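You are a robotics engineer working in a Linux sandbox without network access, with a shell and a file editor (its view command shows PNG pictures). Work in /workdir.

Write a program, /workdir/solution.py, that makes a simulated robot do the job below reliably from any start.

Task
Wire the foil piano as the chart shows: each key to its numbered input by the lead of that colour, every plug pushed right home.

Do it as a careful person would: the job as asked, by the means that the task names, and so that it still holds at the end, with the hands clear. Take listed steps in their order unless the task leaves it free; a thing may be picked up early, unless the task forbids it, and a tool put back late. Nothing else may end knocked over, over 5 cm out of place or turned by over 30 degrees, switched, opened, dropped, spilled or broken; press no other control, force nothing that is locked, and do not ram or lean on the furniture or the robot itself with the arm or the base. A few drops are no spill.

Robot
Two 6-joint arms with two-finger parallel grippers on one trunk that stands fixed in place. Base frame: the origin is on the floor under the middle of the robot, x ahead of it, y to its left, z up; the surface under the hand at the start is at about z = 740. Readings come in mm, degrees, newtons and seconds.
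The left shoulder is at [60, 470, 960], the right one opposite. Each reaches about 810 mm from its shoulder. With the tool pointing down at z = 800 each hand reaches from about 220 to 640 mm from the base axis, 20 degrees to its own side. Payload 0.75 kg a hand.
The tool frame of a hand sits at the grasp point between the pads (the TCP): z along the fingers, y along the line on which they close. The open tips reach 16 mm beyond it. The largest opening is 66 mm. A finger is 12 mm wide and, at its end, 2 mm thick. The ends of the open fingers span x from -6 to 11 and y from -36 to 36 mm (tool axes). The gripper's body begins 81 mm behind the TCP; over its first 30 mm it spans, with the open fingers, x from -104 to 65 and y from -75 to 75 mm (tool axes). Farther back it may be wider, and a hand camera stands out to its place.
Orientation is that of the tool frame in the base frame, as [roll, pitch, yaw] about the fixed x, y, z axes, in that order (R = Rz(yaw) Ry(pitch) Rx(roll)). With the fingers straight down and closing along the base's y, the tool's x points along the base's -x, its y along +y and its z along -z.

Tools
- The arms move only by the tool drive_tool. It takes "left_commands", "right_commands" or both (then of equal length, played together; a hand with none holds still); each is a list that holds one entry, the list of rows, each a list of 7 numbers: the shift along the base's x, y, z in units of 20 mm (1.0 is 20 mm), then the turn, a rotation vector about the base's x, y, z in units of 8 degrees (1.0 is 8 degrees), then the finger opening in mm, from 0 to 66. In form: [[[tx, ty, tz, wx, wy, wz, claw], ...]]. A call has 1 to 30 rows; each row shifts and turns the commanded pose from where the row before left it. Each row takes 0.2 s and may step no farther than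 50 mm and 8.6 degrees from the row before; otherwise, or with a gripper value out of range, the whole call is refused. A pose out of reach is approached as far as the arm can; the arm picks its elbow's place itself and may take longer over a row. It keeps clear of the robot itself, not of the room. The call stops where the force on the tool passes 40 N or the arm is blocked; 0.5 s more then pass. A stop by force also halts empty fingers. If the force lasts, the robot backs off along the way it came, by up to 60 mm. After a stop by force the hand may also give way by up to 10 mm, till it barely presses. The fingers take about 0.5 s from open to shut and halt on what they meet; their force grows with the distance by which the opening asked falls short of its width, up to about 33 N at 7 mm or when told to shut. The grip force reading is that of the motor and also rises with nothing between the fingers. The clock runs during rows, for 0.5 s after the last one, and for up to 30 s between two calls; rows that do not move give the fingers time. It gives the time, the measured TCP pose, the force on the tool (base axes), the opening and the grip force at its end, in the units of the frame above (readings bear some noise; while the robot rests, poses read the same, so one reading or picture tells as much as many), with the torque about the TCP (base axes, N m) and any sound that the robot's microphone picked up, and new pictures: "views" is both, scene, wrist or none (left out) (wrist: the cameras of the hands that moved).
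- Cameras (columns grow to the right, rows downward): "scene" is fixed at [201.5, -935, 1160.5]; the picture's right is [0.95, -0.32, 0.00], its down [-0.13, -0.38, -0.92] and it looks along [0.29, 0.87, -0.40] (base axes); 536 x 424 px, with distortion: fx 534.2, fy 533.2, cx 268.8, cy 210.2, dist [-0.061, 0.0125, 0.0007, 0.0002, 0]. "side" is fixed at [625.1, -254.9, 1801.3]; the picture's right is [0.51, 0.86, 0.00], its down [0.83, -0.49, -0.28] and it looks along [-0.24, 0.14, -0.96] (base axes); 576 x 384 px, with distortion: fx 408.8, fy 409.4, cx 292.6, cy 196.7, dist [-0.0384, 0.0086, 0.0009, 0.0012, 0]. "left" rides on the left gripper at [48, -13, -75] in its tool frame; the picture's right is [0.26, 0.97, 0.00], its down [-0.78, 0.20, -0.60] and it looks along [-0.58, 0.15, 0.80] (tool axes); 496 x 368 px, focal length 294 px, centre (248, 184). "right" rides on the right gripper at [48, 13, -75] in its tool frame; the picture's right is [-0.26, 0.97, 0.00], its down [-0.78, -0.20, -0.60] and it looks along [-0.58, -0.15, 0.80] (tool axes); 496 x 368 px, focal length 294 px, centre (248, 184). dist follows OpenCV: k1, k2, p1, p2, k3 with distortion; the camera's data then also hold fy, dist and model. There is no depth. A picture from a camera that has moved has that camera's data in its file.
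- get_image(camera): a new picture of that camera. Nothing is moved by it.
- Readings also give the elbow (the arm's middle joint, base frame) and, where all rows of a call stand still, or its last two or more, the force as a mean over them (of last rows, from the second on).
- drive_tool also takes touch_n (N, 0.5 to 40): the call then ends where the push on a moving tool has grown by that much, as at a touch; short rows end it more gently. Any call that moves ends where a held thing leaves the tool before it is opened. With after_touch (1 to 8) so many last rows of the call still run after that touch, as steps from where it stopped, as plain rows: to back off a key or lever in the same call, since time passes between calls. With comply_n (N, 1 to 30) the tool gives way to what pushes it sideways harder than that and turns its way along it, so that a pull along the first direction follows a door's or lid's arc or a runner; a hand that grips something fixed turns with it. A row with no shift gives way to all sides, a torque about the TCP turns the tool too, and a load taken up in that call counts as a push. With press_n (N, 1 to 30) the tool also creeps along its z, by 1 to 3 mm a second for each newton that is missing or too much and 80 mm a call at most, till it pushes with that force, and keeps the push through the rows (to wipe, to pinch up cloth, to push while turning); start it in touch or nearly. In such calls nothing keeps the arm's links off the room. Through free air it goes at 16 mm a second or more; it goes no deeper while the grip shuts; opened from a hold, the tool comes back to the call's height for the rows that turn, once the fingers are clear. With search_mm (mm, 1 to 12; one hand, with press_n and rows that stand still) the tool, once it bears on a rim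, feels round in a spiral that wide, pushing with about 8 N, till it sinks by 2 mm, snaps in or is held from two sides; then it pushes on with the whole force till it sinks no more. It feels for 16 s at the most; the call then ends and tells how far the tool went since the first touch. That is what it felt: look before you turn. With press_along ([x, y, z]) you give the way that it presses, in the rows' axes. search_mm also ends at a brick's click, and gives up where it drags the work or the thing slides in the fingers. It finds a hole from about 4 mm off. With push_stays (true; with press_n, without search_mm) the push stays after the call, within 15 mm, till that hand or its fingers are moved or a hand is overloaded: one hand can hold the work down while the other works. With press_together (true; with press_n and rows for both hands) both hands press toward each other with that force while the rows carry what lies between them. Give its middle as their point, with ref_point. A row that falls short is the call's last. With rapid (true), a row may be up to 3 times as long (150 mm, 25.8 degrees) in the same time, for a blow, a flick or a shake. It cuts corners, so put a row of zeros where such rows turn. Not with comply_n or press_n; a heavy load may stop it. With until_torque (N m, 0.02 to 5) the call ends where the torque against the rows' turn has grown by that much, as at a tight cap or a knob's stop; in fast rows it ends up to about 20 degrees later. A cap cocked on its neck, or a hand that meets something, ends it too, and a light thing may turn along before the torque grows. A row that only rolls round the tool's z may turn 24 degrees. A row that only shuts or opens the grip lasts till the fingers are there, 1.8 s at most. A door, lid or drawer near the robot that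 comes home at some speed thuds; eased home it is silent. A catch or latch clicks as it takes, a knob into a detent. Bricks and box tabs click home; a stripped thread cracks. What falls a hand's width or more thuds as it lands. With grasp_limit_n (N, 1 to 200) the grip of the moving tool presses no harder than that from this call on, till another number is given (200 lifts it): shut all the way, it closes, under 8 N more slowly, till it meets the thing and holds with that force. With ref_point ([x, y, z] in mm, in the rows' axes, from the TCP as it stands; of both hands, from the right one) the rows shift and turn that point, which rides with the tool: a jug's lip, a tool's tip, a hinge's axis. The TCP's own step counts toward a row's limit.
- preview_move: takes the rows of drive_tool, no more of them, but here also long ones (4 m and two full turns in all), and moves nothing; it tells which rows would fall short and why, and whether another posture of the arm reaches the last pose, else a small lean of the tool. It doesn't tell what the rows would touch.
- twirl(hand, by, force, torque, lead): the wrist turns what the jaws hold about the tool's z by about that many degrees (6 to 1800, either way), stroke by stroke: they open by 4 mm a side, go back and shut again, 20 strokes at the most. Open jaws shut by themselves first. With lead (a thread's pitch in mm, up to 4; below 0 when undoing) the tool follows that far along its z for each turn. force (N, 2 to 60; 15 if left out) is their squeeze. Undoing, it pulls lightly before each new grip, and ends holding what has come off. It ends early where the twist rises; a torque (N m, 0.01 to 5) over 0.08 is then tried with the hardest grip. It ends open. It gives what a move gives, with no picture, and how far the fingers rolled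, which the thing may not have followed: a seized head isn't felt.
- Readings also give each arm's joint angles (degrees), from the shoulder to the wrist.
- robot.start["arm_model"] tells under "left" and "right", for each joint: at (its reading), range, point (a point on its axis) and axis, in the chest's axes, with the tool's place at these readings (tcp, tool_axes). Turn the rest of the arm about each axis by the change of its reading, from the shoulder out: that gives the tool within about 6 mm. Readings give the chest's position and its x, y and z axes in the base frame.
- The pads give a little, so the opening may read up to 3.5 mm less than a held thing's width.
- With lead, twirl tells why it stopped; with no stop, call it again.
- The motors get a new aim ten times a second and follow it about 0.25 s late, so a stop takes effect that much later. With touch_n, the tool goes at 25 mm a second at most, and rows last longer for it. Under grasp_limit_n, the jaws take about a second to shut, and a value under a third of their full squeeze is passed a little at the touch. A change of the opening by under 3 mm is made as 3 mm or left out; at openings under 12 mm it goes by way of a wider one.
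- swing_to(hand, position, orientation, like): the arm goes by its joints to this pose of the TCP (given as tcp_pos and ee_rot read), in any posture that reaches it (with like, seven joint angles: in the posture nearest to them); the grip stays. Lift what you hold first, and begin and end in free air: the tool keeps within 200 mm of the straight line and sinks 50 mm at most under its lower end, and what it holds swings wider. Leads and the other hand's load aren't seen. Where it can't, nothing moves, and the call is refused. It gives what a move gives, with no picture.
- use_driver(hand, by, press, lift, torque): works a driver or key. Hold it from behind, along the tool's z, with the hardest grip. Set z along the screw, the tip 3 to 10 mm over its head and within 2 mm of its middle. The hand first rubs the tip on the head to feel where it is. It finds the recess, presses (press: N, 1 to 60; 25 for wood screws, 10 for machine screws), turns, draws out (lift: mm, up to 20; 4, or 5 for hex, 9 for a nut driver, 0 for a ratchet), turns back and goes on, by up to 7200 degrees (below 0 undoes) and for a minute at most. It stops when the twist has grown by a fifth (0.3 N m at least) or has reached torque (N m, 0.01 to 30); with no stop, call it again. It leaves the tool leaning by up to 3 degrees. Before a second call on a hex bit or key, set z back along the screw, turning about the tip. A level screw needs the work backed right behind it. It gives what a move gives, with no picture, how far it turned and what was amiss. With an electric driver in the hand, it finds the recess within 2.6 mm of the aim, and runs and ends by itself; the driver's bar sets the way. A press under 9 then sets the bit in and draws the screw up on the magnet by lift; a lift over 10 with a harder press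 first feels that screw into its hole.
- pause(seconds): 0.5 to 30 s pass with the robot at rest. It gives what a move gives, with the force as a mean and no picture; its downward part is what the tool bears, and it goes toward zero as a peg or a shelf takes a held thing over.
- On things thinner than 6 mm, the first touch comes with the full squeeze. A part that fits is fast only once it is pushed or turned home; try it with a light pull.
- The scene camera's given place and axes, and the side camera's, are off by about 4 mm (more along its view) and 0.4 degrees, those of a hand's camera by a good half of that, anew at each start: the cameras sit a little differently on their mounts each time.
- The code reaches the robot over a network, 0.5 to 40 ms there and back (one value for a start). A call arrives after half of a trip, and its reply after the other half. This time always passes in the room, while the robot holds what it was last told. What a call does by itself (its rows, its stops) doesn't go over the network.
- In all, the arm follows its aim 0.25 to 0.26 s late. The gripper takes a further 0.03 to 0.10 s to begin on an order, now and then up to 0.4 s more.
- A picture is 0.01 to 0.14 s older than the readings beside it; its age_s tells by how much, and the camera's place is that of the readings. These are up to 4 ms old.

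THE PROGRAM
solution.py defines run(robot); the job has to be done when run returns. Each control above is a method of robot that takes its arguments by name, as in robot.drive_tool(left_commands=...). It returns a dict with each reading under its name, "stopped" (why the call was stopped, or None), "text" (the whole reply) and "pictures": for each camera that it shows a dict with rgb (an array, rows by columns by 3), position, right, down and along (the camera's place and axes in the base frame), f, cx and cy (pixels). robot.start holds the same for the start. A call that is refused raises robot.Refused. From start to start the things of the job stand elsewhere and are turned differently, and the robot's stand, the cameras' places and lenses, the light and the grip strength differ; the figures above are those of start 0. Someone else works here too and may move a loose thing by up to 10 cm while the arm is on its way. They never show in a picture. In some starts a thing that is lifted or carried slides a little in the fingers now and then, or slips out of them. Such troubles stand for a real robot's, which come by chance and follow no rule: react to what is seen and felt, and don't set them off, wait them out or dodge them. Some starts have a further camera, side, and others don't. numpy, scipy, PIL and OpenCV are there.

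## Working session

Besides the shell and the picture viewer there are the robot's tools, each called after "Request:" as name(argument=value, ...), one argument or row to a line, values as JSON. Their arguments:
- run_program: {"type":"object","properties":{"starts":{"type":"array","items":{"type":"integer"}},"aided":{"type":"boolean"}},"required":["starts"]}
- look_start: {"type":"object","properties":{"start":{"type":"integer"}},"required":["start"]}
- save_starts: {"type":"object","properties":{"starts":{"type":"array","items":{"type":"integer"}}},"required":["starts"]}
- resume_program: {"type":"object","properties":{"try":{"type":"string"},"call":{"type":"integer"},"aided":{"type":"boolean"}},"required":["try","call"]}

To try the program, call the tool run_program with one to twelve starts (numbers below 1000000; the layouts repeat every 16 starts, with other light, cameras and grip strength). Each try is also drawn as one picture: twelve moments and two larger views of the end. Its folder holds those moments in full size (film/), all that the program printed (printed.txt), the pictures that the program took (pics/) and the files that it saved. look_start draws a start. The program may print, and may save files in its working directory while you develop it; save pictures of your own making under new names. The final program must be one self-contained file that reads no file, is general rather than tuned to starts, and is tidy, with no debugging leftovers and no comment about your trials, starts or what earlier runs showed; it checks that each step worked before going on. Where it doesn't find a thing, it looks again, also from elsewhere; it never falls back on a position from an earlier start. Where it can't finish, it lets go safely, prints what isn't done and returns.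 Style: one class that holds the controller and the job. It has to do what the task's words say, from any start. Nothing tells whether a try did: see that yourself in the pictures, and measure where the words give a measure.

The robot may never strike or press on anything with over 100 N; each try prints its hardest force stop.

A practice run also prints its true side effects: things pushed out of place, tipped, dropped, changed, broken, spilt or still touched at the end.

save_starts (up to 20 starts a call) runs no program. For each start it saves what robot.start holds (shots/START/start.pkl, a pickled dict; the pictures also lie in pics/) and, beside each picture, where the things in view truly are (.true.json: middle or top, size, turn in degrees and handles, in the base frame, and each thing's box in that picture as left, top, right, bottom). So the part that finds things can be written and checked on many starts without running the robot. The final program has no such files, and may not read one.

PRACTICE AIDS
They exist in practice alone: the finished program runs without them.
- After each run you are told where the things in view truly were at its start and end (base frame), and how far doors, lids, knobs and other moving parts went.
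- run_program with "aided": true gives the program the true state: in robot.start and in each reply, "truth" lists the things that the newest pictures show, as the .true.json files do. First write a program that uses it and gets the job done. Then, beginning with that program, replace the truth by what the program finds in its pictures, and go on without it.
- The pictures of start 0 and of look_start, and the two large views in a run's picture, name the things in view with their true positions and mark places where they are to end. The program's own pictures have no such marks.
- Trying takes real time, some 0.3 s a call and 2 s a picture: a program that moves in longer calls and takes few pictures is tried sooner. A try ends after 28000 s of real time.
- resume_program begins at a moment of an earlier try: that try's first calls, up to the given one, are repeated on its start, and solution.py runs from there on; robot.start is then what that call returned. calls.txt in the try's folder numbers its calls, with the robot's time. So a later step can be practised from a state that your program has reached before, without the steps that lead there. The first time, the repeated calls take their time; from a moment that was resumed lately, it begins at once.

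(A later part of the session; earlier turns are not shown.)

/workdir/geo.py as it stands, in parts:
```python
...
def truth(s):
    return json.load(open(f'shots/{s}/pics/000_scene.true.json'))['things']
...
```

```bash
cd /workdir && cat geo.py rings.py cal3.py && cat exp/e6.py && cat sheet.py mont.py
```

```text
import numpy as np, cv2, pickle, json, glob
from scipy.spatial.transform import Rotation as Rot
np.set_printoptions(precision=2,suppress=True,linewidth=170)
def camRt(p):
    R=np.array([p['right'],p['down'],p['along']],float).T
    u,_,v=np.linalg.svd(R); return u@v,np.array(p['position'],float)
def K(p): return np.array([[p['f'],0,p['cx']],[0,p.get('fy',p['f']),p['cy']],[0,0,1.]])
def proj(p,X,Rt=None):
    R,t=Rt or camRt(p); c=(np.asarray(X,float).reshape(-1,3)-t)@R
    x=c[:,:2]/c[:,2:]
    if 'dist' in p:
        k1,k2,p1,p2,k3=p['dist']; r2=(x**2).sum(1); a=1+k1*r2+k2*r2**2
        x=np.stack([x[:,0]*a+2*p1*x[:,0]*x[:,1]+p2*(r2+2*x[:,0]**2),x[:,1]*a+p1*(r2+2*x[:,1]**2)+2*p2*x[:,0]*x[:,1]],1)
    return x*[p['f'],p.get('fy',p['f'])]+[p['cx'],p['cy']]
def truth(s):
    return json.load(open(f'shots/{s}/pics/000_scene.true.json'))['things']
def piano(s):
    for f in glob.glob(f'shots/{s}/pics/*.true.json'):
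        for t in json.load(open(f))['things']:
            if 'piano' in t['name']: return t
def rectify(p,c,yaw,z,half=170,res=0.5,Rt=None):
    # board frame: a forward, b left ; image: up = forward, left = left
    n=int(2*half/res); g=(np.arange(n)+.5)*res-half
    A,B=np.meshgrid(-g,-g,indexing='ij'); y=np.radians(yaw)
    X=np.stack([c[0]+A*np.cos(y)-B*np.sin(y),c[1]+A*np.sin(y)+B*np.cos(y),A*0+z],-1)
    uv=proj(p,X,Rt).reshape(n,n,2).astype(np.float32)
    return cv2.remap(p['rgb'],uv[...,0],uv[...,1],cv2.INTER_CUBIC)
from geo import *
from scipy.optimize import least_squares
def zones(res,rh=2.4,rr=7.4,ro=9.6,soft=0.5):
    n=int(np.ceil(ro/res)); g=np.arange(-n,n+1)*res; r=np.hypot(*np.meshgrid(g,g))
    w=np.clip((ro-r)/res+.5,0,1)
    s=lambda r0:1/(1+np.exp((r-r0)/soft*2))
    B=np.stack([s(rh),s(rr)-s(rh),1-s(rr)])
    G=np.einsum('aij,bij,ij->ab',B,B,w)
    return B*w,np.linalg.inv(G),w
def response(g,res,soft=0.5):
    B,Gi,w=zones(res,soft=soft); g=g.astype(np.float32)-g.mean()
    f=lambda k,im:cv2.filter2D(im,-1,k.astype(np.float32))
    m=np.stack([f(b,g) for b in B]); c=np.einsum('ab,bij->aij',Gi,m)
    s1=f(w,g); s2=f(w,g*g); tot=s2-s1*s1/w.sum()
    return 1-(s2-(c*m).sum(0)+w.sum()*4)/(tot+w.sum()*4),c
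def patch(p,Rt,X,half,res):
    n=int(round(half/res)); g=np.arange(-n,n+1)*res; A,B=np.meshgrid(g,g,indexing='ij')
    uv=proj(p,np.stack([X[0]+A,X[1]+B,A*0+X[2]],-1),Rt).reshape(2*n+1,2*n+1,2).astype(np.float32)
    gray=cv2.cvtColor(p['rgb'],cv2.COLOR_RGB2GRAY).astype(np.float32)
    return cv2.remap(gray,uv[...,0],uv[...,1],cv2.INTER_CUBIC,borderMode=cv2.BORDER_REPLICATE),g
def find(p,Rt,X,key,reach,res=0.4):
    d=np.linalg.norm(X-Rt[1]); im,g=patch(p,Rt,X,reach+10,res)
    R2,c=response(im,res,max(.4,d/p['f']*0.9))
    ok=(c[1]>c[0]+8)&((c[2]>c[0]+25)&(c[2]>c[1]-15) if key else (c[1]>c[2]+10))
    S=np.where(ok,R2,0); S[np.hypot(*np.meshgrid(g,g))>reach]=0
    i,j=np.unravel_index(S.argmax(),S.shape)
    if S[i,j]<.72: return None
    sub=lambda a,b,c:0.5*(a-c)/min(a-2*b+c,-1e-6)
    di,dj=sub(*R2[i-1:i+2,j]),sub(*R2[i,j-1:j+2])
    if max(abs(di),abs(dj))>1: return None
    Y=X+[g[i]+di*res,g[j]+dj*res,0]; uv=proj(p,Y,Rt)[0]
    h,w=p['rgb'].shape[:2]; m=8*p['f']/d
    if not(m<uv[0]<w-m and m*.7<uv[1]<h-m*.7): return None
    return uv,S[i,j]
def sockets(ka=-10,kz=780,ia=78,iz=792): return np.array([[ka,b,kz] for b in (100,50,0,-50,-100)]+[[ia,b,iz] for b in (100,50,0,-50,-100)],float)
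def Rz(a): return Rot.from_euler('z',a,degrees=True).as_matrix()
def pert(Rt,v): return Rot.from_rotvec(np.radians(v[3:])).as_matrix()@Rt[0],Rt[1]+v[:3]
def observe(p,t):
    X=sockets()@Rz(t['yaw']+90).T+[*t['centre'][:2],0]; Rt0=camRt(p); Rt=Rt0
    for reach in (22,5,3):
        ob={}
        for i in range(10):
            if (X[i]-Rt[1])@Rt[0][:,2]<40: continue
            r=find(p,Rt,X[i],i<5,reach,.8 if reach>10 else .4)
            if r: ob[i]=r[0]
        if len(ob)<3: return None
        ids=list(ob); U=np.array([ob[i] for i in ids])
        s=least_squares(lambda v:np.r_[(proj(p,X[ids],pert(Rt0,v))-U).ravel()/.5,v/[10,10,10,4,4,4]],np.zeros(6),loss='soft_l1')
        Rt=pert(Rt0,s.x)
    return ob,s.x,np.abs(s.fun[:-6]).max()*.5
from rings import *
import sys; sys.path.insert(0,'exp')
from lib import ik,Rm,Rx,Ry,R0
np.set_printoptions(precision=2,suppress=True,linewidth=170)
D=[d for d in pickle.load(open('cal.pkl','rb')) if len(d['ob'])>=5]
def chain(h,q):
    s=1 if h=='right' else -1
    A=Rz(s*q[0]); B=A@Ry(q[1]); C=A@Ry(q[1]+q[2]-90); o=np.array([60,-470*s,960.]); e=o+B@[60,0,300]; w=e+C@[300,0,0]
    Dm=C@Rx(s*q[3]); E=Dm@Ry(q[4]); R=E@Rx(s*q[5])@R0
    ax=np.array([[0,0,s],A[:,1],A[:,1],s*C[:,0],Dm[:,1],s*E[:,0]]); pts=np.array([o,o,e,w,w,w])
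    tcp=w+199.7*R[:,2]
    coms=[((o+e)/2+0,0.8,2),((e+w)/2,0.75,3),(w+R@[-8,0,95],0.9,6)]
    tau=np.zeros(6)
    for c,m,n in coms:
        for j in range(n): tau[j]+=ax[j]@np.cross(c-pts[j],[0,0,-9.81*m])/1000
    return ax,pts,tcp,R,tau
for d in D:
    h=d['h']; d['q']=np.delete(d['st'][h+'_joint angles'],2); d['ch']=chain(h,d['q'])
def campose(d,dq,mount):
    ax,pts,tcp,R,tau=d['ch']; Rc,c=camRt(d['pic'])
    c=c+R@mount[:3]; Rc=R@Rot.from_rotvec(np.radians(mount[3:])).as_matrix()@R.T@Rc
    for j in range(5,-1,-1):
        Q=Rot.from_rotvec(np.radians(dq[j])*ax[j]).as_matrix(); c=Q@(c-pts[j])+pts[j]; Rc=Q@Rc
    return Rc,c
models={'off':lambda d,x:x[:6],'off+sag':lambda d,x:x[:6]+x[6:12]*d['ch'][4],
 'off+sag+lash':lambda d,x:x[:6]+x[6:12]*d['ch'][4]+x[12:18]*np.tanh(d['ch'][4]/.05)}
if __name__=='__main__':
  for run in sorted({d['run'] for d in D}):
    for h in ('right','left'):
        DD=[d for d in D if d['run']==run and d['h']==h]; t=DD[0]['t']
        for name,m in models.items():
            def res(x):
                X=sockets(-13,780.4+x[28])@Rz(t['yaw']+90+x[26]).T+[*(t['centre'][:2]+x[24:26]),x[27]]
                return np.concatenate([(proj(d['pic'],X[list(d['ob'])],campose(d,m(d,x),x[18:24]))-np.array(list(d['ob'].values()))).ravel() for d in DD]+[x/([2]*18+[3]*3+[.3]*3+[.5,.5,.5,.5,1])])
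            s=least_squares(res,np.zeros(29)); x=s.x
            print(run[-3:],h,len(DD),name,'rms %.2f'%s.fun[:-29].std(),'\n    off',x[:6],'sag',x[6:12],'lash',x[12:18],'mount',x[18:24],x[24:]) if name!='off' else print(name,s.fun[:-29].std())
def run(robot):
    x=X(robot); h='right'; x.op[h]=0
    def plug(tag,pic=True):
        if pic: x.pic(h)
        p,R=x.pose(h)
        ts=[t for t in x.last['truth'] if t['name']=='purple plug']
        t=min(ts,key=lambda t:np.linalg.norm(t['centre']-p))
        print(tag,'plug',t['centre'],'tilt',t['tilt'],'in hand',R.T@(t['centre']-p),'tcp',p,'pitch',x.last[h+'_ee_rot'][1],'F',x.last[h+'_wrist_force'],'g',x.last[h+'_opening'],x.last[h+'_grasp_force'],[ (t['centre'],t['yaw']) for t in x.last['truth'] if 'piano' in t['name']])
    W=np.array([379.2,-252.1,0]); f=Rz(186)@np.array([1.,0,0]); Z=np.array([0,0,1.])
    def pose(psi,t,gap=0):
        R=tool(186,t); G=W+f*(28*np.sin(np.radians(psi))+2+gap)+Z*(749+28*np.cos(np.radians(psi)))
        return G-R@[3,0,9],R
    x.to(h,[360,-300,830],tool(95,0),n=1)
    p,R=pose(50,40,10)
    x.to(h,p+Z*50,R,n=1); plug('over'); x.pic('scene')
    x.to(h,p,R,n=2); plug('down'); x.pic('scene')
    x.rows(h,[0,0,0],np.eye(3),hold=3,grasp_limit_n=2); plug('light')
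    for psi,t in ((50,40),(35,37),(22,33),(10,30),(0,28)):
        q,Q=pose(psi,t)
        x.rows(h,q-p,Q@R.T,step=2); p,R=q,Q; plug('psi%d'%psi)
    x.pic('scene')
    x.rows(h,[0,0,0],np.eye(3),hold=3,grasp_limit_n=200)
    x.rows(h,f*10+[0,0,60],np.eye(3)); plug('lift')
    x.to(h,[440,-250,870],tool(110,28),n=1)
    x.to(h,[505,-252,830],tool(35,28),n=2); plug('overG'); x.pic('scene'); x.pic('side')
    x.save()
import sys,glob,pickle
from mont import mont
d=sorted(glob.glob('runs/*'))[-1] if len(sys.argv)<2 or sys.argv[1]=='-' else glob.glob('runs/%s*'%sys.argv[1])[0]
fs=sorted(f for f in glob.glob(d+'/pics/*.png') if not f.split('/')[-1].startswith('000_'))
if len(sys.argv)>2: fs=eval('fs[%s]'%sys.argv[2])
print([f.split('/')[-1][:-4] for f in fs])
mont(fs,'v/a.png',int(sys.argv[3]) if len(sys.argv)>3 else 3,float(sys.argv[4]) if len(sys.argv)>4 else 1)
import cv2, numpy as np, sys, glob
def mont(files,out,cols=4,s=1.0):
    ims=[cv2.imread(f) if isinstance(f,str) else f for f in files]
    ims=[cv2.resize(i,None,fx=s,fy=s,interpolation=cv2.INTER_CUBIC) for i in ims]
    h=max(i.shape[0] for i in ims); w=max(i.shape[1] for i in ims)
    rows=(len(ims)+cols-1)//cols
    M=np.zeros((rows*h,cols*w,3),np.uint8)
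    for k,i in enumerate(ims):
        M[(k//cols)*h:(k//cols)*h+i.shape[0],(k%cols)*w:(k%cols)*w+i.shape[1]]=i
    cv2.imwrite(out,M)
if __name__=='__main__':
    mont(sys.argv[4:],sys.argv[1],int(sys.argv[2]),float(sys.argv[3]))
```

View /workdir/start0/pics/000_scene.png

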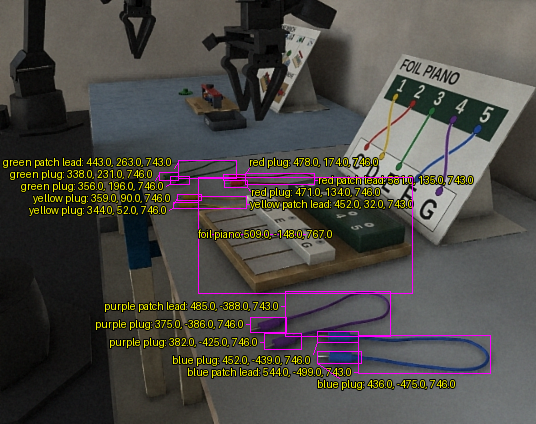

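View /workdir/start0/pics/000_side.png

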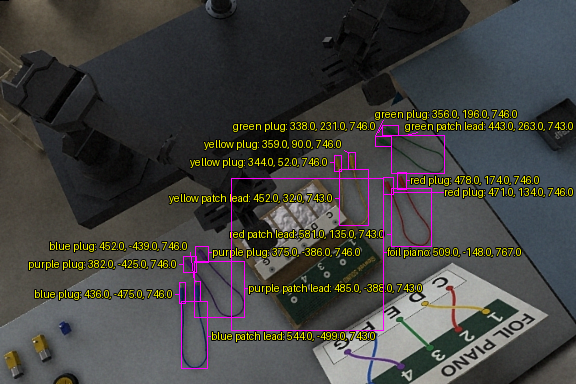

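```bash
cd /workdir && python3 sheet.py 007 ':' 4 0.8 && cp v/a.png v/b.png && python3 sheet.py 005 ':' 4 0.8; cat runs/007_start0/printed.txt | cut -c1-330; cat runs/005_start0/printed.txt | cut -c1-330; cat exp/e4.py exp/e2.py
```

```text
['012_right', '013_scene', '016_right', '017_scene', '019_right', '021_right', '023_right', '026_right', '028_right', '030_right', '031_scene', '034_right', '039_right', '040_scene', '041_side']
['006_right', '012_right', '013_scene', '015_right', '016_scene', '018_right', '020_right', '022_right', '024_right', '027_right', '029_right', '031_right', '033_right', '034_scene', '037_right', '038_scene']
to right [ 360. -300.  830.] err [ 5.6 -4.4  5.2] [ 1.7  1.  -0.7] q [27.3, 13.4, 0.0, 119.3, 2.6, 47.6, -68.8] None
to right [ 349.4 -255.2  825.8] err [ 0.2  0.6 -0.1] [ 0.3  1.2 -0.6] q [28.3, 39.4, 0.0, 87.0, 15.2, 92.2, -162.0] None
over plug [347.0, -255.0, 814.0] tilt 50 in hand [ 5.7  0.2 10.5] tcp [ 349.6 -254.6  825.7] pitch 41.2 F [-2.8, -1.2, 0.5] g 11.1 33.2 [([509.0, -148.0, 767.0], -84.0)]
to right [ 349.4 -255.2  775.8] err [1.5 0.8 0.3] [ 0.1 -0.2  0.2] q [28.7, 44.9, 0.0, 87.2, 14.3, 85.6, -163.5] None
down plug [349.0, -255.0, 764.0] tilt 51 in hand [ 6.2  0.4 10.5] tcp [ 350.9 -254.4  776.1] pitch 39.8 F [-0.1, -0.7, 1.1] g 11.1 33.5 [([509.0, -148.0, 767.0], -84.0)]
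light plug [347.0, -256.0, 762.0] tilt 51 in hand [ 6.2  0.9 10.6] tcp [ 348.9 -254.9  774.1] pitch 39.8 F [0.7, -0.1, 0.3] g 11.8 4.6 [([509.0, -148.0, 767.0], -84.0)]
psi50 plug [353.0, -254.0, 763.0] tilt 51 in hand [ 5.8  1.1 10.3] tcp [ 355.  -252.6  774.6] pitch 39.9 F [-2.2, -2.4, 1.1] g 11.8 4.5 [([509.0, -148.0, 767.0], -84.0)]
psi35 plug [358.0, -254.0, 760.0] tilt 53 in hand [ 6.5  0.6 10.4] tcp [ 359.3 -253.2  772.2] pitch 38.2 F [2.6, 0.8, -2.9] g 11.8 4.6 [([509.0, -148.0, 767.0], -84.0)]
psi22 plug [363.0, -254.0, 764.0] tilt 38 in hand [ 5.8  0.9 10. ] tcp [ 363.7 -252.9  775.5] pitch 34.5 F [0.9, 1.3, -2.0] g 11.8 2.9 [([509.0, -148.0, 767.0], -84.0)]
psi10 plug [369.0, -253.0, 766.0] tilt 19 in hand [5.3 0.  8.9] tcp [ 369.1 -252.9  776.4] pitch 31.4 F [0.9, 0.4, -2.0] g 11.8 4.1 [([509.0, -148.0, 767.0], -84.0)]
psi0 plug [370.0, -253.0, 766.0] tilt 15 in hand [5.4 0.4 9.4] tcp [ 370.  -252.5  776.9] pitch 30.3 F [-0.8, -0.7, -0.8] g 11.8 3.8 [([509.0, -148.0, 767.0], -84.0)]
lift plug [369.0, -253.0, 827.0] tilt 16 in hand [5.3 0.3 9.4] tcp [ 368.8 -252.7  837.8] pitch 28.7 F [2.0, 1.3, -0.5] g 11.1 32.7 [([509.0, -148.0, 767.0], -84.0)]
to right [ 440. -250.  870.] err [-2.8  3.3 -1.4] [-2.1  1.   0.8] q [19.0, 25.3, 0.0, 96.5, 29.6, 64.0, -106.1] None
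to right [ 505. -252.  830.] err [-2.1  3.1  0.1] [-0.  -0.   0.2] q [24.6, 24.8, 0.0, 107.3, 13.8, 21.0, -22.4] None
overG plug [502.0, -247.0, 820.0] tilt 16 in hand [4.4 2.1 9.1] tcp [ 502.9 -248.9  830.1] pitch 28.0 F [-2.1, -1.2, 0.3] g 11.1 33.0 [([509.0, -148.0, 767.0], -84.0)]
to right [ 381. -383.  800.] err [-3.2 -1.3 -1.6] [-0.1  0.4  0.3] q [15.1, 16.3, 0.0, 124.6, 0.1, 39.5, 5.7] None
closed plug [375.0, -384.0, 747.0] tilt 90 in hand [5.2 0.1 9.2] tcp [ 380.2 -383.3  756.2] pitch -0.3 F [1.7, 0.8, 0.7] g 11.1 32.8
to right [ 385. -385.  830.] err [-6.5 -0.4 -5.9] [-0.2  1.6  0.2] q [14.8, 13.0, 0.0, 122.8, 0.3, 45.8, 5.3] None
to right [ 400. -350.  830.] err [ 8.5 -1.3  7.8] [-0.7 -1.5 -0.3] q [30.7, 9.2, 0.0, 133.5, -58.9, 26.4, 97.4] None
to right [ 420. -340.  800.] err [-1.7  0.4 -1.2] [-0.3  0.1  0.5] q [43.0, 30.6, 0.0, 139.3, -117.1, 57.0, 169.4] None
tilted plug [424.0, -336.0, 790.0] tilt 29 in hand [5.6 5.  8.2] tcp [ 418.3 -339.6  798.8] pitch 62.0 F [-0.3, -0.6, 0.3] g 11.1 32.9
touch plug [424.0, -336.0, 762.0] tilt 29 in hand [6.6 5.2 8.5] tcp [ 418.4 -339.9  771.8] pitch 62.1 F [-1.8, 0.1, 2.6] g 11.1 32.5
light plug [424.0, -336.0, 762.0] tilt 29 in hand [6.6 5.3 8.4] tcp [ 418.5 -340.   771.8] pitch 62.1 F [-1.1, 0.0, 1.6] g 11.8 5.9
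back plug [423.0, -336.0, 763.0] tilt 29 in hand [5.7 5.2 7.8] tcp [ 417.6 -339.9  771.7] pitch 62.1 F [0.6, 1.0, 0.6] g 11.8 5.7
back plug [419.0, -334.0, 763.0] tilt 29 in hand [5.9 5.2 7.4] tcp [ 414.  -338.   771.7] pitch 62.1 F [2.0, 0.7, 0.4] g 11.8 5.9
back plug [414.0, -333.0, 763.0] tilt 29 in hand [5.7 5.4 8.1] tcp [ 408.3 -337.   771.9] pitch 62.2 F [3.3, 0.4, 0.7] g 11.8 5.6
back plug [410.0, -332.0, 763.0] tilt 29 in hand [5.6 5.4 7.9] tcp [ 404.4 -336.   771.7] pitch 62.2 F [1.8, 0.2, 1.1] g 11.8 5.3
rot plug [403.0, -331.0, 760.0] tilt 40 in hand [5.8 5.1 8.5] tcp [ 398.9 -335.1  769.9] pitch 50.7 F [0.2, -0.7, -1.7] g 11.8 5.6
rot plug [399.0, -334.0, 757.0] tilt 51 in hand [6.  3.6 8.7] tcp [ 397.2 -337.1  767.6] pitch 39.6 F [-1.7, -0.2, -2.2] g 11.8 5.4
rot plug [398.0, -334.0, 757.0] tilt 62 in hand [5.7 3.1 8.9] tcp [ 398.  -337.   767.6] pitch 28.2 F [-1.2, 0.0, -1.9] g 11.8 5.3
lift plug [399.0, -333.0, 796.0] tilt 62 in hand [5.5 2.7 9. ] tcp [ 398.9 -335.6  806.6] pitch 28.2 F [0.3, 0.2, -1.5] g 11.1 33.3
def run(robot):
    x=X(robot); h='right'
    def plug(tag,pic=True):
        if pic: x.pic(h)
        p,R=x.pose(h)
        ts=[t for t in x.last['truth'] if t['name']=='purple plug']
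        t=min(ts,key=lambda t:np.linalg.norm(t['centre']-p))
        print(tag,'plug',t['centre'],'tilt',t['tilt'],'in hand',R.T@(t['centre']-p),'tcp',p,'pitch',x.last[h+'_ee_rot'][1],'F',x.last[h+'_wrist_force'],'g',x.last[h+'_opening'],x.last[h+'_grasp_force'])
    x.to(h,[381,-383,800],tool(9,0),op=26,n=2)
    x.rows(h,[0,0,-50],np.eye(3),step=3,touch_n=4)
    x.rows(h,[0,0,0],np.eye(3),op=0,hold=3); plug('closed')
    x.to(h,[385,-385,830],tool(9,0),n=1)
    x.to(h,[400,-350,830],tool(-15,30),n=1)
    x.to(h,[420,-340,800],tool(-15,62),n=2); plug('tilted'); x.pic('scene')
    x.rows(h,[0,0,-50],np.eye(3),step=2,touch_n=3); plug('touch'); x.pic('scene')
    x.rows(h,[0,0,0],np.eye(3),hold=3,grasp_limit_n=4); plug('light')
    f=Rz(-15)@np.array([1.,0,0]); ax=Rz(-15)@np.array([0,1.,0])
    for i in range(4):
        x.rows(h,-f*5+[0,0,0],np.eye(3),step=2); plug('back')
    for i in range(3):
        p,R=x.pose(h)
        x.rows(h,[0,0,-1],Rot.from_rotvec(np.radians(11)*ax).as_matrix(),rstep=3,ref_point=[float(a) for a in R@[0,0,10]]); plug('rot')
    x.pic('scene')
    x.rows(h,[0,0,0],np.eye(3),hold=3,grasp_limit_n=200)
    x.rows(h,[0,0,40],np.eye(3)); plug('lift'); x.pic('scene')
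def run(robot):
    x=X(robot); h='right'
    x.to(h,[385,-386,860],tool(9,-38),op=30,n=1)
    x.to(h,[389,-385,775],tool(9,-38)); x.pic(h,'pre')
    r=x.rows(h,[0,0,-30],np.eye(3),step=3,touch_n=4); x.show(h,'touch'); x.pic(h,'down')
    x.rows(h,[0,0,0],np.eye(3),op=0,hold=3); x.show(h,'closed'); x.pic(h,'closed'); x.plugs('purple')
    x.to(h,[385,-385,840],tool(9,-38),n=1); x.pic(h,'lift'); x.pic('scene'); x.plugs('purple')
    x.to(h,[420,-330,900],tool(9,0),n=1); x.pic('scene'); x.plugs('purple')
    x.to(h,[450,-280,900],tool(9,52),n=1); x.pic('scene'); x.pic(h); x.plugs('purple')
    x.to(h,[430,-100,900],tool(9,52),n=1); x.pic('scene'); x.plugs('purple')
    x.to('left',[400,80,900],tool(-80,45),n=1); 
    x.to('left',[420,-10,930],tool(-85,40),n=1); x.pic('left'); x.pic('scene')
    x.to(h,[570,-190,840],tool(9,52),n=2); x.pic('scene'); x.pic('side'); x.pic(h); x.plugs('purple')
    x.save()
```

View /workdir/v/b.png

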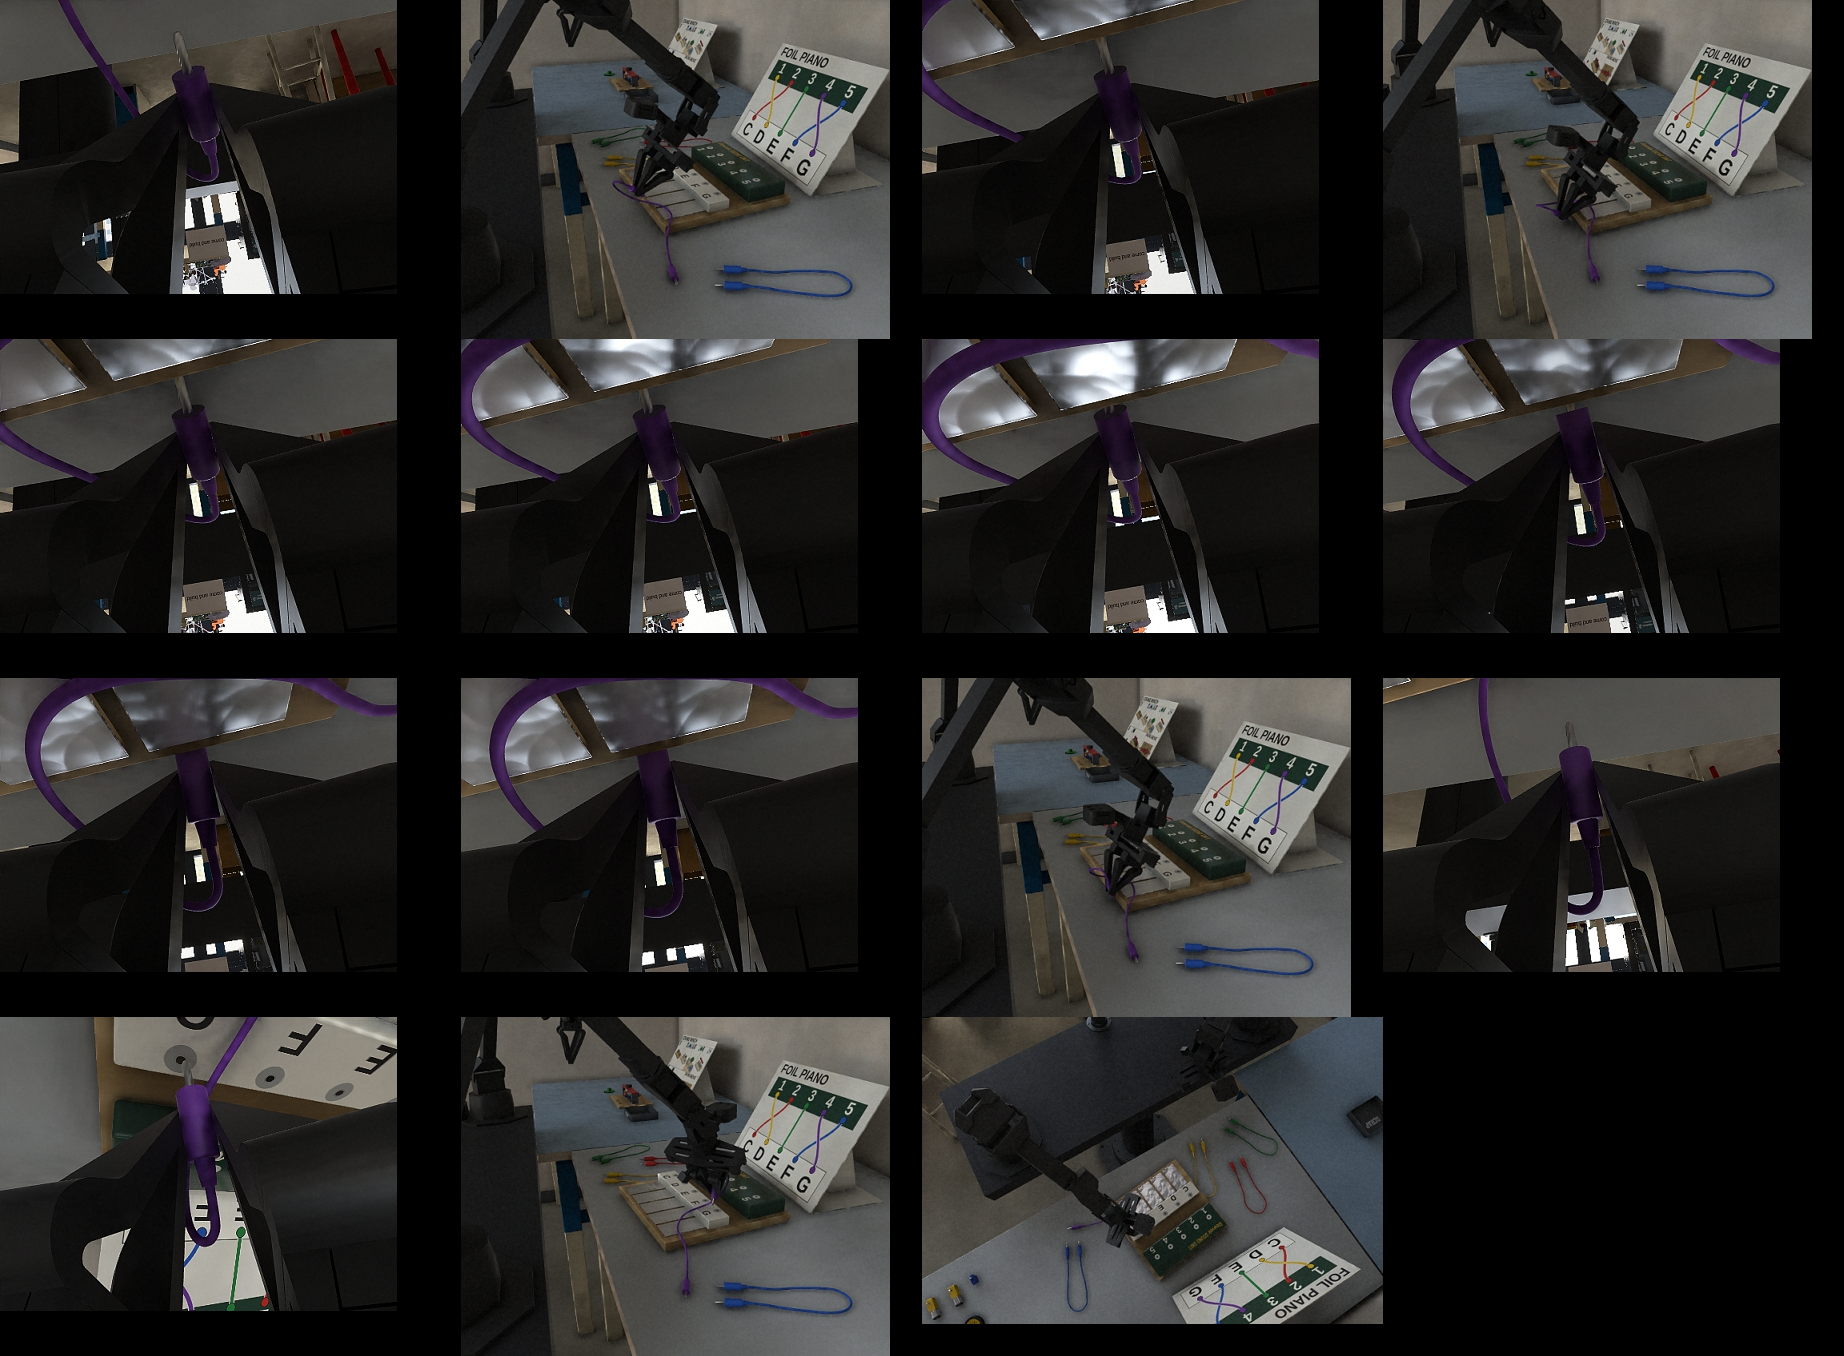

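View /workdir/v/a.png

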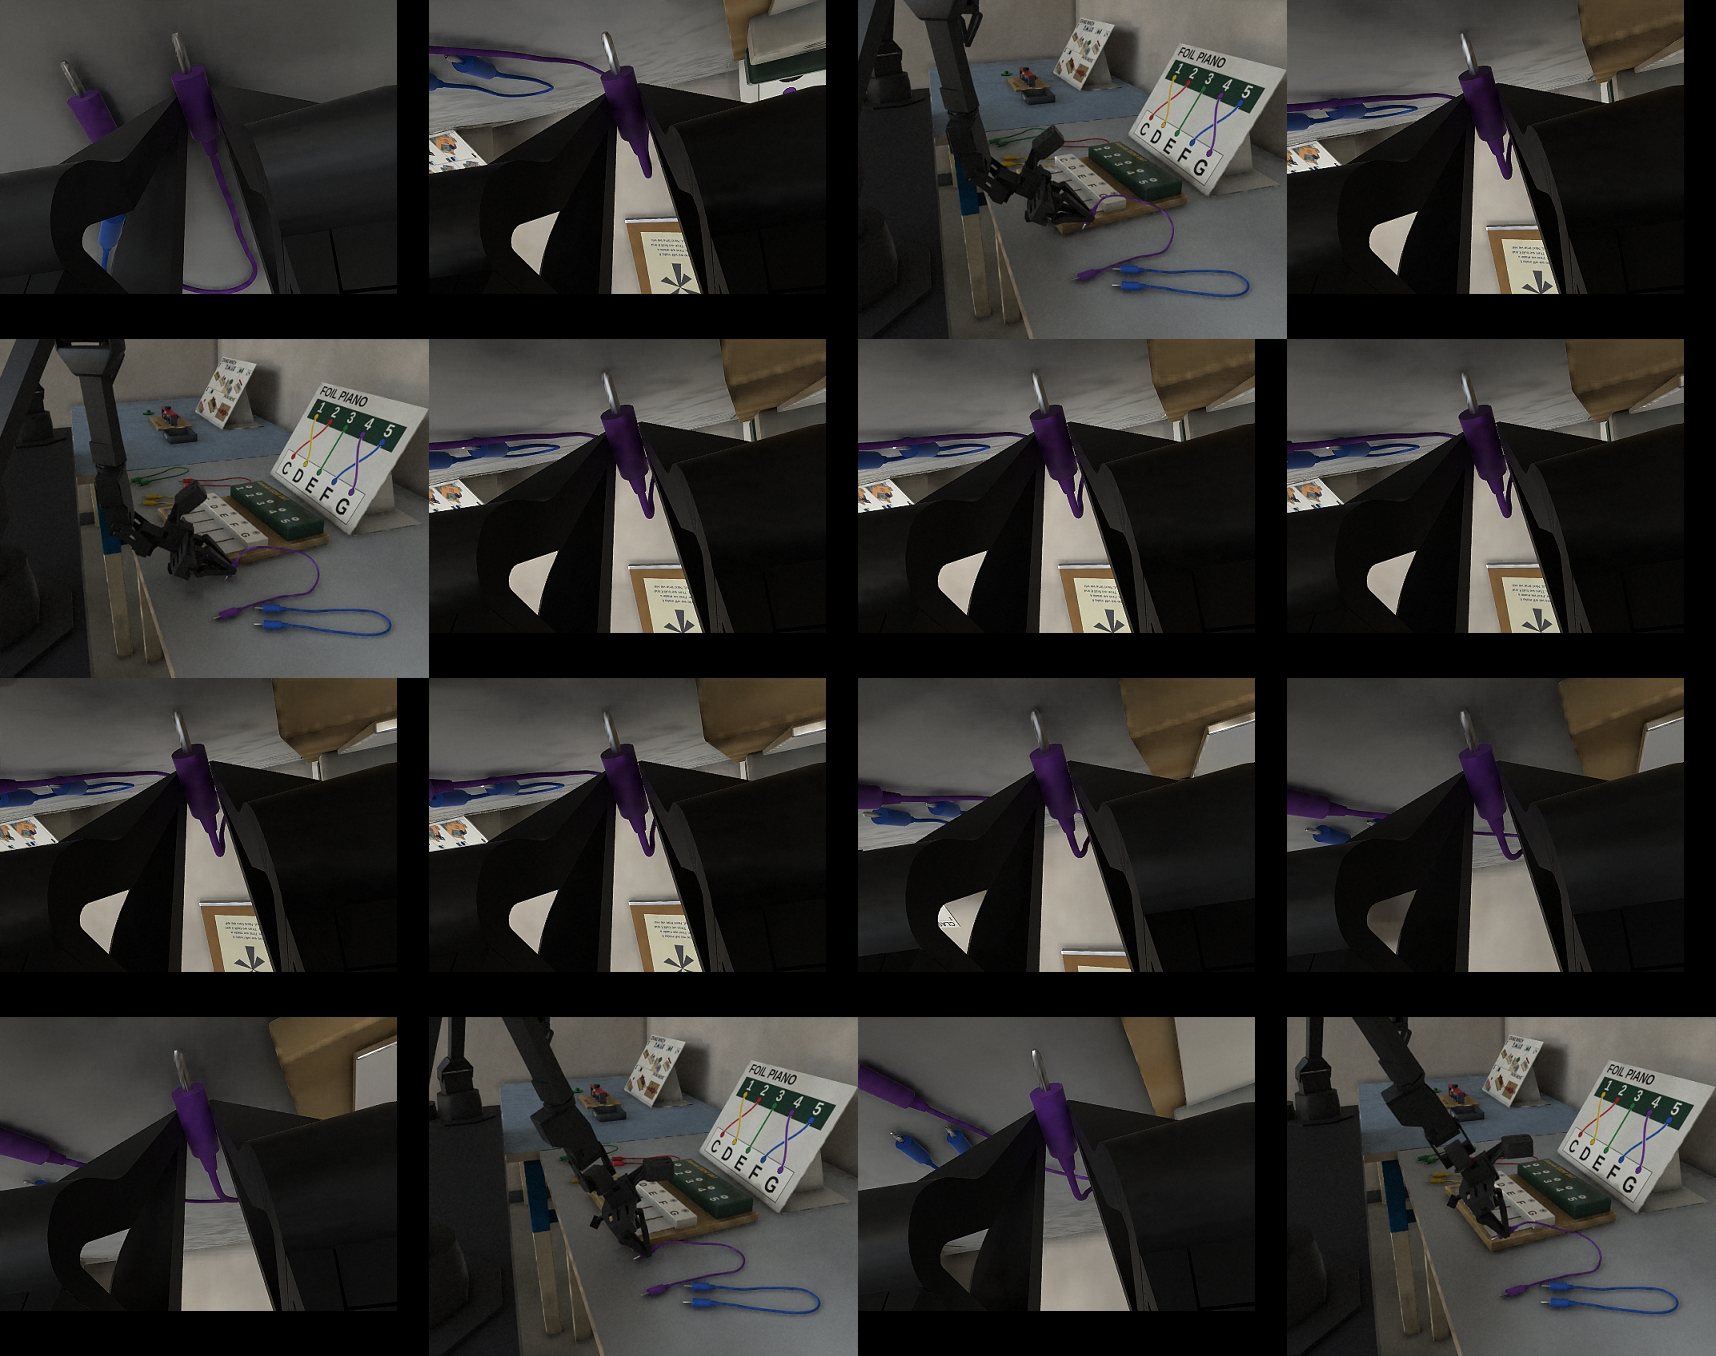

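```bash
cd /workdir && cat > t1.py <<'E'
from geo import *
import sys; sys.path.insert(0,'exp')
from lib import *
s0=pickle.load(open('shots/0/start.pkl','rb'))
print({k:(v if k not in('pictures','text') else '...') for k,v in s0.items()})
print(s0['text'][:1500])
for s in range(16):
    st=pickle.load(open(f'shots/{s}/start.pkl','rb'))
    print(s,st['chest position'],st['chest axes'][0],st['left_tcp_pos'],st['right_tcp_pos'],list(st['pictures']))
print(json.dumps(truth(0))[:2500])
E
python3 t1.py
```

```text
{'stopped': None, 'text': '...', 'clock': 0.0, 'left_tcp_pos': [282.5, 62.6, 1053.9], 'left_ee_rot': [178.9, -0.6, 179.9], 'left_wrist_force': [-0.9, -0.5, -1.4], 'left_moment': [-0.01, 0.01, 0.01], 'left_opening': 65.9, 'left_grasp_force': 0.1, 'left_joint angles': [61.3, 22.9, 0.0, 59.5, 0.1, 99.0, 61.1], 'left_elbow': [141.9, 319.8, 1213.1], 'right_tcp_pos': [401.7, -247.7, 1008.4], 'right_ee_rot': [-179.4, -1.0, -179.8], 'right_wrist_force': [0.5, 0.8, -0.4], 'right_moment': [-0.01, 0.01, 0.01], 'right_opening': 65.9, 'right_grasp_force': 0.0, 'right_joint angles': [33.0, 10.6, 0.0, 86.2, 0.0, 84.4, 32.8], 'right_elbow': [155.1, -408.2, 1243.9], 'chest position': [0.1, 0.1, 960.0], 'chest axes': [[1.0, 0.0004, 0.0], [-0.0004, 1.0, 0.0], [0.0, 0.0, 1.0]], 'pictures': '...', 'arm_model': {'left': {'at': [61.34, 22.85, 0.0, 59.45, 0.06, 98.98, 61.13], 'range': [[-175.0, 175.0], [-104.0, 70.0], [0.0, 0.0], [2.0, 178.0], [-175.0, 175.0], [-105.0, 126.0], [-175.0, 175.0]], 'point': [[60.0, 470.0, -48.1], [60.0, 470.0, 0.0], [60.0, 470.0, 0.0], [142.2, 319.6, 253.3], [237.2, 145.7, 280.1], [284.8, 58.7, 293.5], [283.5, 60.8, 188.8]], 'axis': [[0.0, 0.0, -1.0], [0.8775, 0.4796, 0.0], [0.0, 0.0, 0.0], [0.8775, 0.4796, 0.0], [-0.4753, 0.8696, -0.1339], [0.8776, 0.4795,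 -0.0011], [0.0117, -0.0192, 0.9997]], 'slides': [False, False, False, False, False, False, False], 'tcp': [282.5, 62.6, 93.8], 'tool_axes': [[-0.9999, 0.003, 0.011], [0.0032, 0.9998, 0.0192], [-0.0109, 0.0192, -0.9998]]}, 'right': {'at': [33.03, 10.59, 0.0, 86.25, 0.05, 84.37, 32.77], 'range': [[-175.0, 175.0], [-104.0, 70.0], [0.0, 0.0], [2.0, 178.0], [-175.0, 175.0], [-105.0, 126.0], [-175.0, 175.0]], 'point': [[60.0, -470.0, -48.0], [60.0, -470.0, 0.0], [60.0, -470.0, 0.0], [155.3, -408.0, 283.9], [321.8, -299.8, 260.1], [405.0, -245.7, 248.2], [403.1, -246.8, 143.5]], 'axis': [[0.0, 0.0, 1.0], [-0.5451, 0.8384, 0.0], [0.0, 0.0, 0.0], [-0.5451, 0.8384, 0.0], [0.8324, 0.5412, -0.119], [-0.545, 0.8385, 0.0008], [-0.0181, -0.0108, -0.9998]], 'slides': [False, False, False, False, False, False, False], 'tcp': [401.5, -247.8, 48.5], 'tool_axes': [[-0.9998, -0.0036, 0.0173], [-0.0038, 0.9999, -0.0107], [-0.0173, -0.0108, -0.9998]]}}}
clock: 0.0
left_tcp_pos: [282.5, 62.6, 1053.9]
left_ee_rot: [178.9, -0.6, 179.9]
left_wrist_force: [-0.9, -0.5, -1.4]
left_moment: [-0.01, 0.01, 0.01]
left_opening: 65.9
left_grasp_force: 0.1
left_joint angles: [61.3, 22.9, 0.0, 59.5, 0.1, 99.0, 61.1]
left_elbow: [141.9, 319.8, 1213.1]
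right_tcp_pos: [401.7, -247.7, 1008.4]
right_ee_rot: [-179.4, -1.0, -179.8]
right_wrist_force: [0.5, 0.8, -0.4]
right_moment: [-0.01, 0.01, 0.01]
right_opening: 65.9
right_grasp_force: 0.0
right_joint angles: [33.0, 10.6, 0.0, 86.2, 0.0, 84.4, 32.8]
right_elbow: [155.1, -408.2, 1243.9]
chest position: [0.1, 0.1, 960.0]
chest axes: [[1.0, 0.0004, 0.0], [-0.0004, 1.0, 0.0], [0.0, 0.0, 1.0]]
0 [0.1, 0.1, 960.0] [1.0, 0.0004, 0.0] [282.5, 62.6, 1053.9] [401.7, -247.7, 1008.4] ['scene', 'right', 'left', 'side']
1 [-0.0, -0.0, 960.2] [1.0, 0.0004, 0.0] [356.1, 218.7, 1048.9] [339.1, -94.1, 995.7] ['scene', 'right', 'left', 'side']
2 [0.0, 0.1, 960.1] [1.0, 0.0, 0.0] [348.7, 55.2, 1001.5] [379.9, -320.7, 1006.3] ['scene', 'right', 'left', 'side']
3 [0.1, -0.1, 960.2] [1.0, 0.0004, 0.0] [322.3, 146.6, 1061.0] [327.6, -130.8, 1043.5] ['scene', 'right', 'left', 'side']
4 [0.1, 0.1, 960.0] [1.0, 0.0004, 0.0] [349.1, 50.5, 985.2] [363.8, -205.4, 1024.4] ['scene', 'right', 'left', 'side']
5 [-0.0, 0.1, 959.9] [1.0, 0.0004, 0.0] [411.9, 292.5, 1060.0] [277.1, -82.4, 1061.8] ['scene', 'right', 'left', 'side']
6 [0.2, 0.1, 960.1] [1.0, 0.0, 0.0] [347.3, 233.8, 1044.7] [350.8, -22.6, 993.2] ['scene', 'right', 'left', 'side']
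7 [0.0, 0.1, 960.0] [1.0, 0.0, 0.0] [385.7, 158.8, 962.2] [319.1, -152.2, 1050.4] ['scene', 'right', 'left', 'side']
8 [0.3, 0.2, 959.9] [1.0, 0.0, 0.0] [332.5, 120.1, 1042.6] [371.8, -188.1, 990.3] ['scene', 'right', 'left', 'side']
9 [-0.0, -0.2, 959.9] [1.0, 0.0004, 0.0] [368.5, 197.3, 1019.5] [328.1, -129.5, 1049.3] ['scene', 'right', 'left', 'side']
10 [-0.1, -0.1, 960.1] [1.0, 0.0, 0.0] [280.1, 72.9, 1073.1] [432.5, -282.4, 1027.5] ['scene', 'right', 'left', 'side']
11 [-0.1, 0.2, 959.9] [1.0, 0.0, 0.0] [323.3, 142.1, 1000.4] [322.0, -146.2, 1059.1] ['scene', 'right', 'left', 'side']
12 [0.0, -0.2, 960.1] [1.0, 0.0, 0.0] [331.6, 122.9, 1034.8] [326.9, -134.0, 1029.6] ['scene', 'right', 'left', 'side']
13 [0.1, 0.1, 960.0] [1.0, 0.0004, 0.0] [376.5, 181.0, 1010.0] [373.2, -185.6, 1008.1] ['scene', 'right', 'left', 'side']
14 [-0.1, -0.1, 960.2] [1.0, 0.0, 0.0] [386.7, 262.3, 1008.7] [333.1, -115.6, 1000.2] ['scene', 'right', 'left', 'side']
15 [-0.1, 0.1, 960.0] [1.0, 0.0, 0.0] [354.2, 221.4, 991.7] [341.9, -85.9, 1008.5] ['scene', 'right', 'left', 'side']
[{"name": "red patch lead", "centre": [581.0, 135.0, 743.0], "corners": [[494.0, 130.0, 746.0], [639.0, 105.0, 742.0], [644.0, 149.0, 742.0], [501.0, 170.0, 746.0]], "top_z": 746.0, "box": [245, 173, 314, 184]}, {"name": "red plug", "centre": [478.0, 174.0, 746.0], "size": [12.0, 12.0, 51.0], "yaw": 80.0, "tilt": 90, "foot_top_z": [740.0, 752.0], "box": [223, 174, 245, 180]}, {"name": "red plug", "centre": [471.0, 134.0, 746.0], "size": [12.0, 12.0, 51.0], "yaw": 80.0, "tilt": 90, "foot_top_z": [740.0, 752.0], "box": [224, 180, 247, 187]}, {"name": "yellow patch lead", "centre": [452.0, 32.0, 743.0], "corners": [[366.0, 44.0, 746.0], [499.0, -10.0, 742.0], [520.0, 30.0, 742.0], [381.0, 81.0, 746.0]], "top_z": 746.0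, "box": [198, 196, 246, 208]}, {"name": "yellow plug", "centre": [359.0, 90.0, 746.0], "size": [12.0, 12.0, 51.0], "yaw": 69.0, "tilt": 90, "foot_top_z": [740.0, 752.0], "box": [177, 194, 201, 200]}, {"name": "yellow plug", "centre": [344.0, 52.0, 746.0], "size": [12.0, 12.0, 51.0], "yaw": 69.0, "tilt": 90, "foot_top_z": [740.0, 753.0], "box": [173, 202, 198, 208]}, {"name": "green patch lead", "centre": [443.0, 263.0, 743.0], "corners": [[359.0, 242.0, 746.0], [377.0, 207.0, 746.0], [509.0, 277.0, 742.0], [481.0, 315.0, 742.0]], "top_z": 746.0, "box": [178, 160, 236, 178]}, {"name": "green plug", "centre": [338.0, 231.0, 746.0], "size": [12.0, 12.0, 51.0], "yaw": 117.0, "tilt": 90, "foot_top_z": [740.0, 752.0], "box": [159, 172, 178, 180]}, {"name": "green plug", "centre": [356.0, 196.0, 746.0], "size": [12.0, 12.0, 51.0], "yaw": 117.0, "tilt": 90, "foot_top_z": [740.0, 752.0], "box": [170, 176, 189, 184]}, {"name": "blue patch lead", "centre": [544.0, -499.0, 743.0], "corners": [[458.0, -484.0, 746.0], [598.0, -541.0, 742.0], [613.0, -507.0, 742.0], [473.0, -448.0, 746.0]], "top_z": 746.0, "box": [358, 335, 490, 373]}, {"name": "blue plug", "centre": [452.0, -439.0, 746.0], "size": [12.0, 12.0, 51.0], "yaw": 67.0, "tilt": 90, "foot_top_z": [740.0, 753.0], "box": [317, 331, 358, 342]}, {"name": "blue plug", "centre": [436.0, -475.0, 746.0], "size": [12.0, 12.0, 51.0], "yaw": 67.0, "tilt": 90, "foot_top_z": [740.0, 752.0], "box": [317, 351, 361, 363]}, {"name": "purple patch lead", "centre": [485.0, -388.0, 743.0], "corners": [[398.0, -382.0, 746.0], [405.0, -421.0, 746.0], [547.0, -400.0, 742.0], [545.0, -355.0, 742.0]], "top_z": 746.0, "box": [285, 291, 390, 336]}, {"name": "purple plug", "centre": [375.0, -386.0, 746.0], "size": [12.0, 12.0, 
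```

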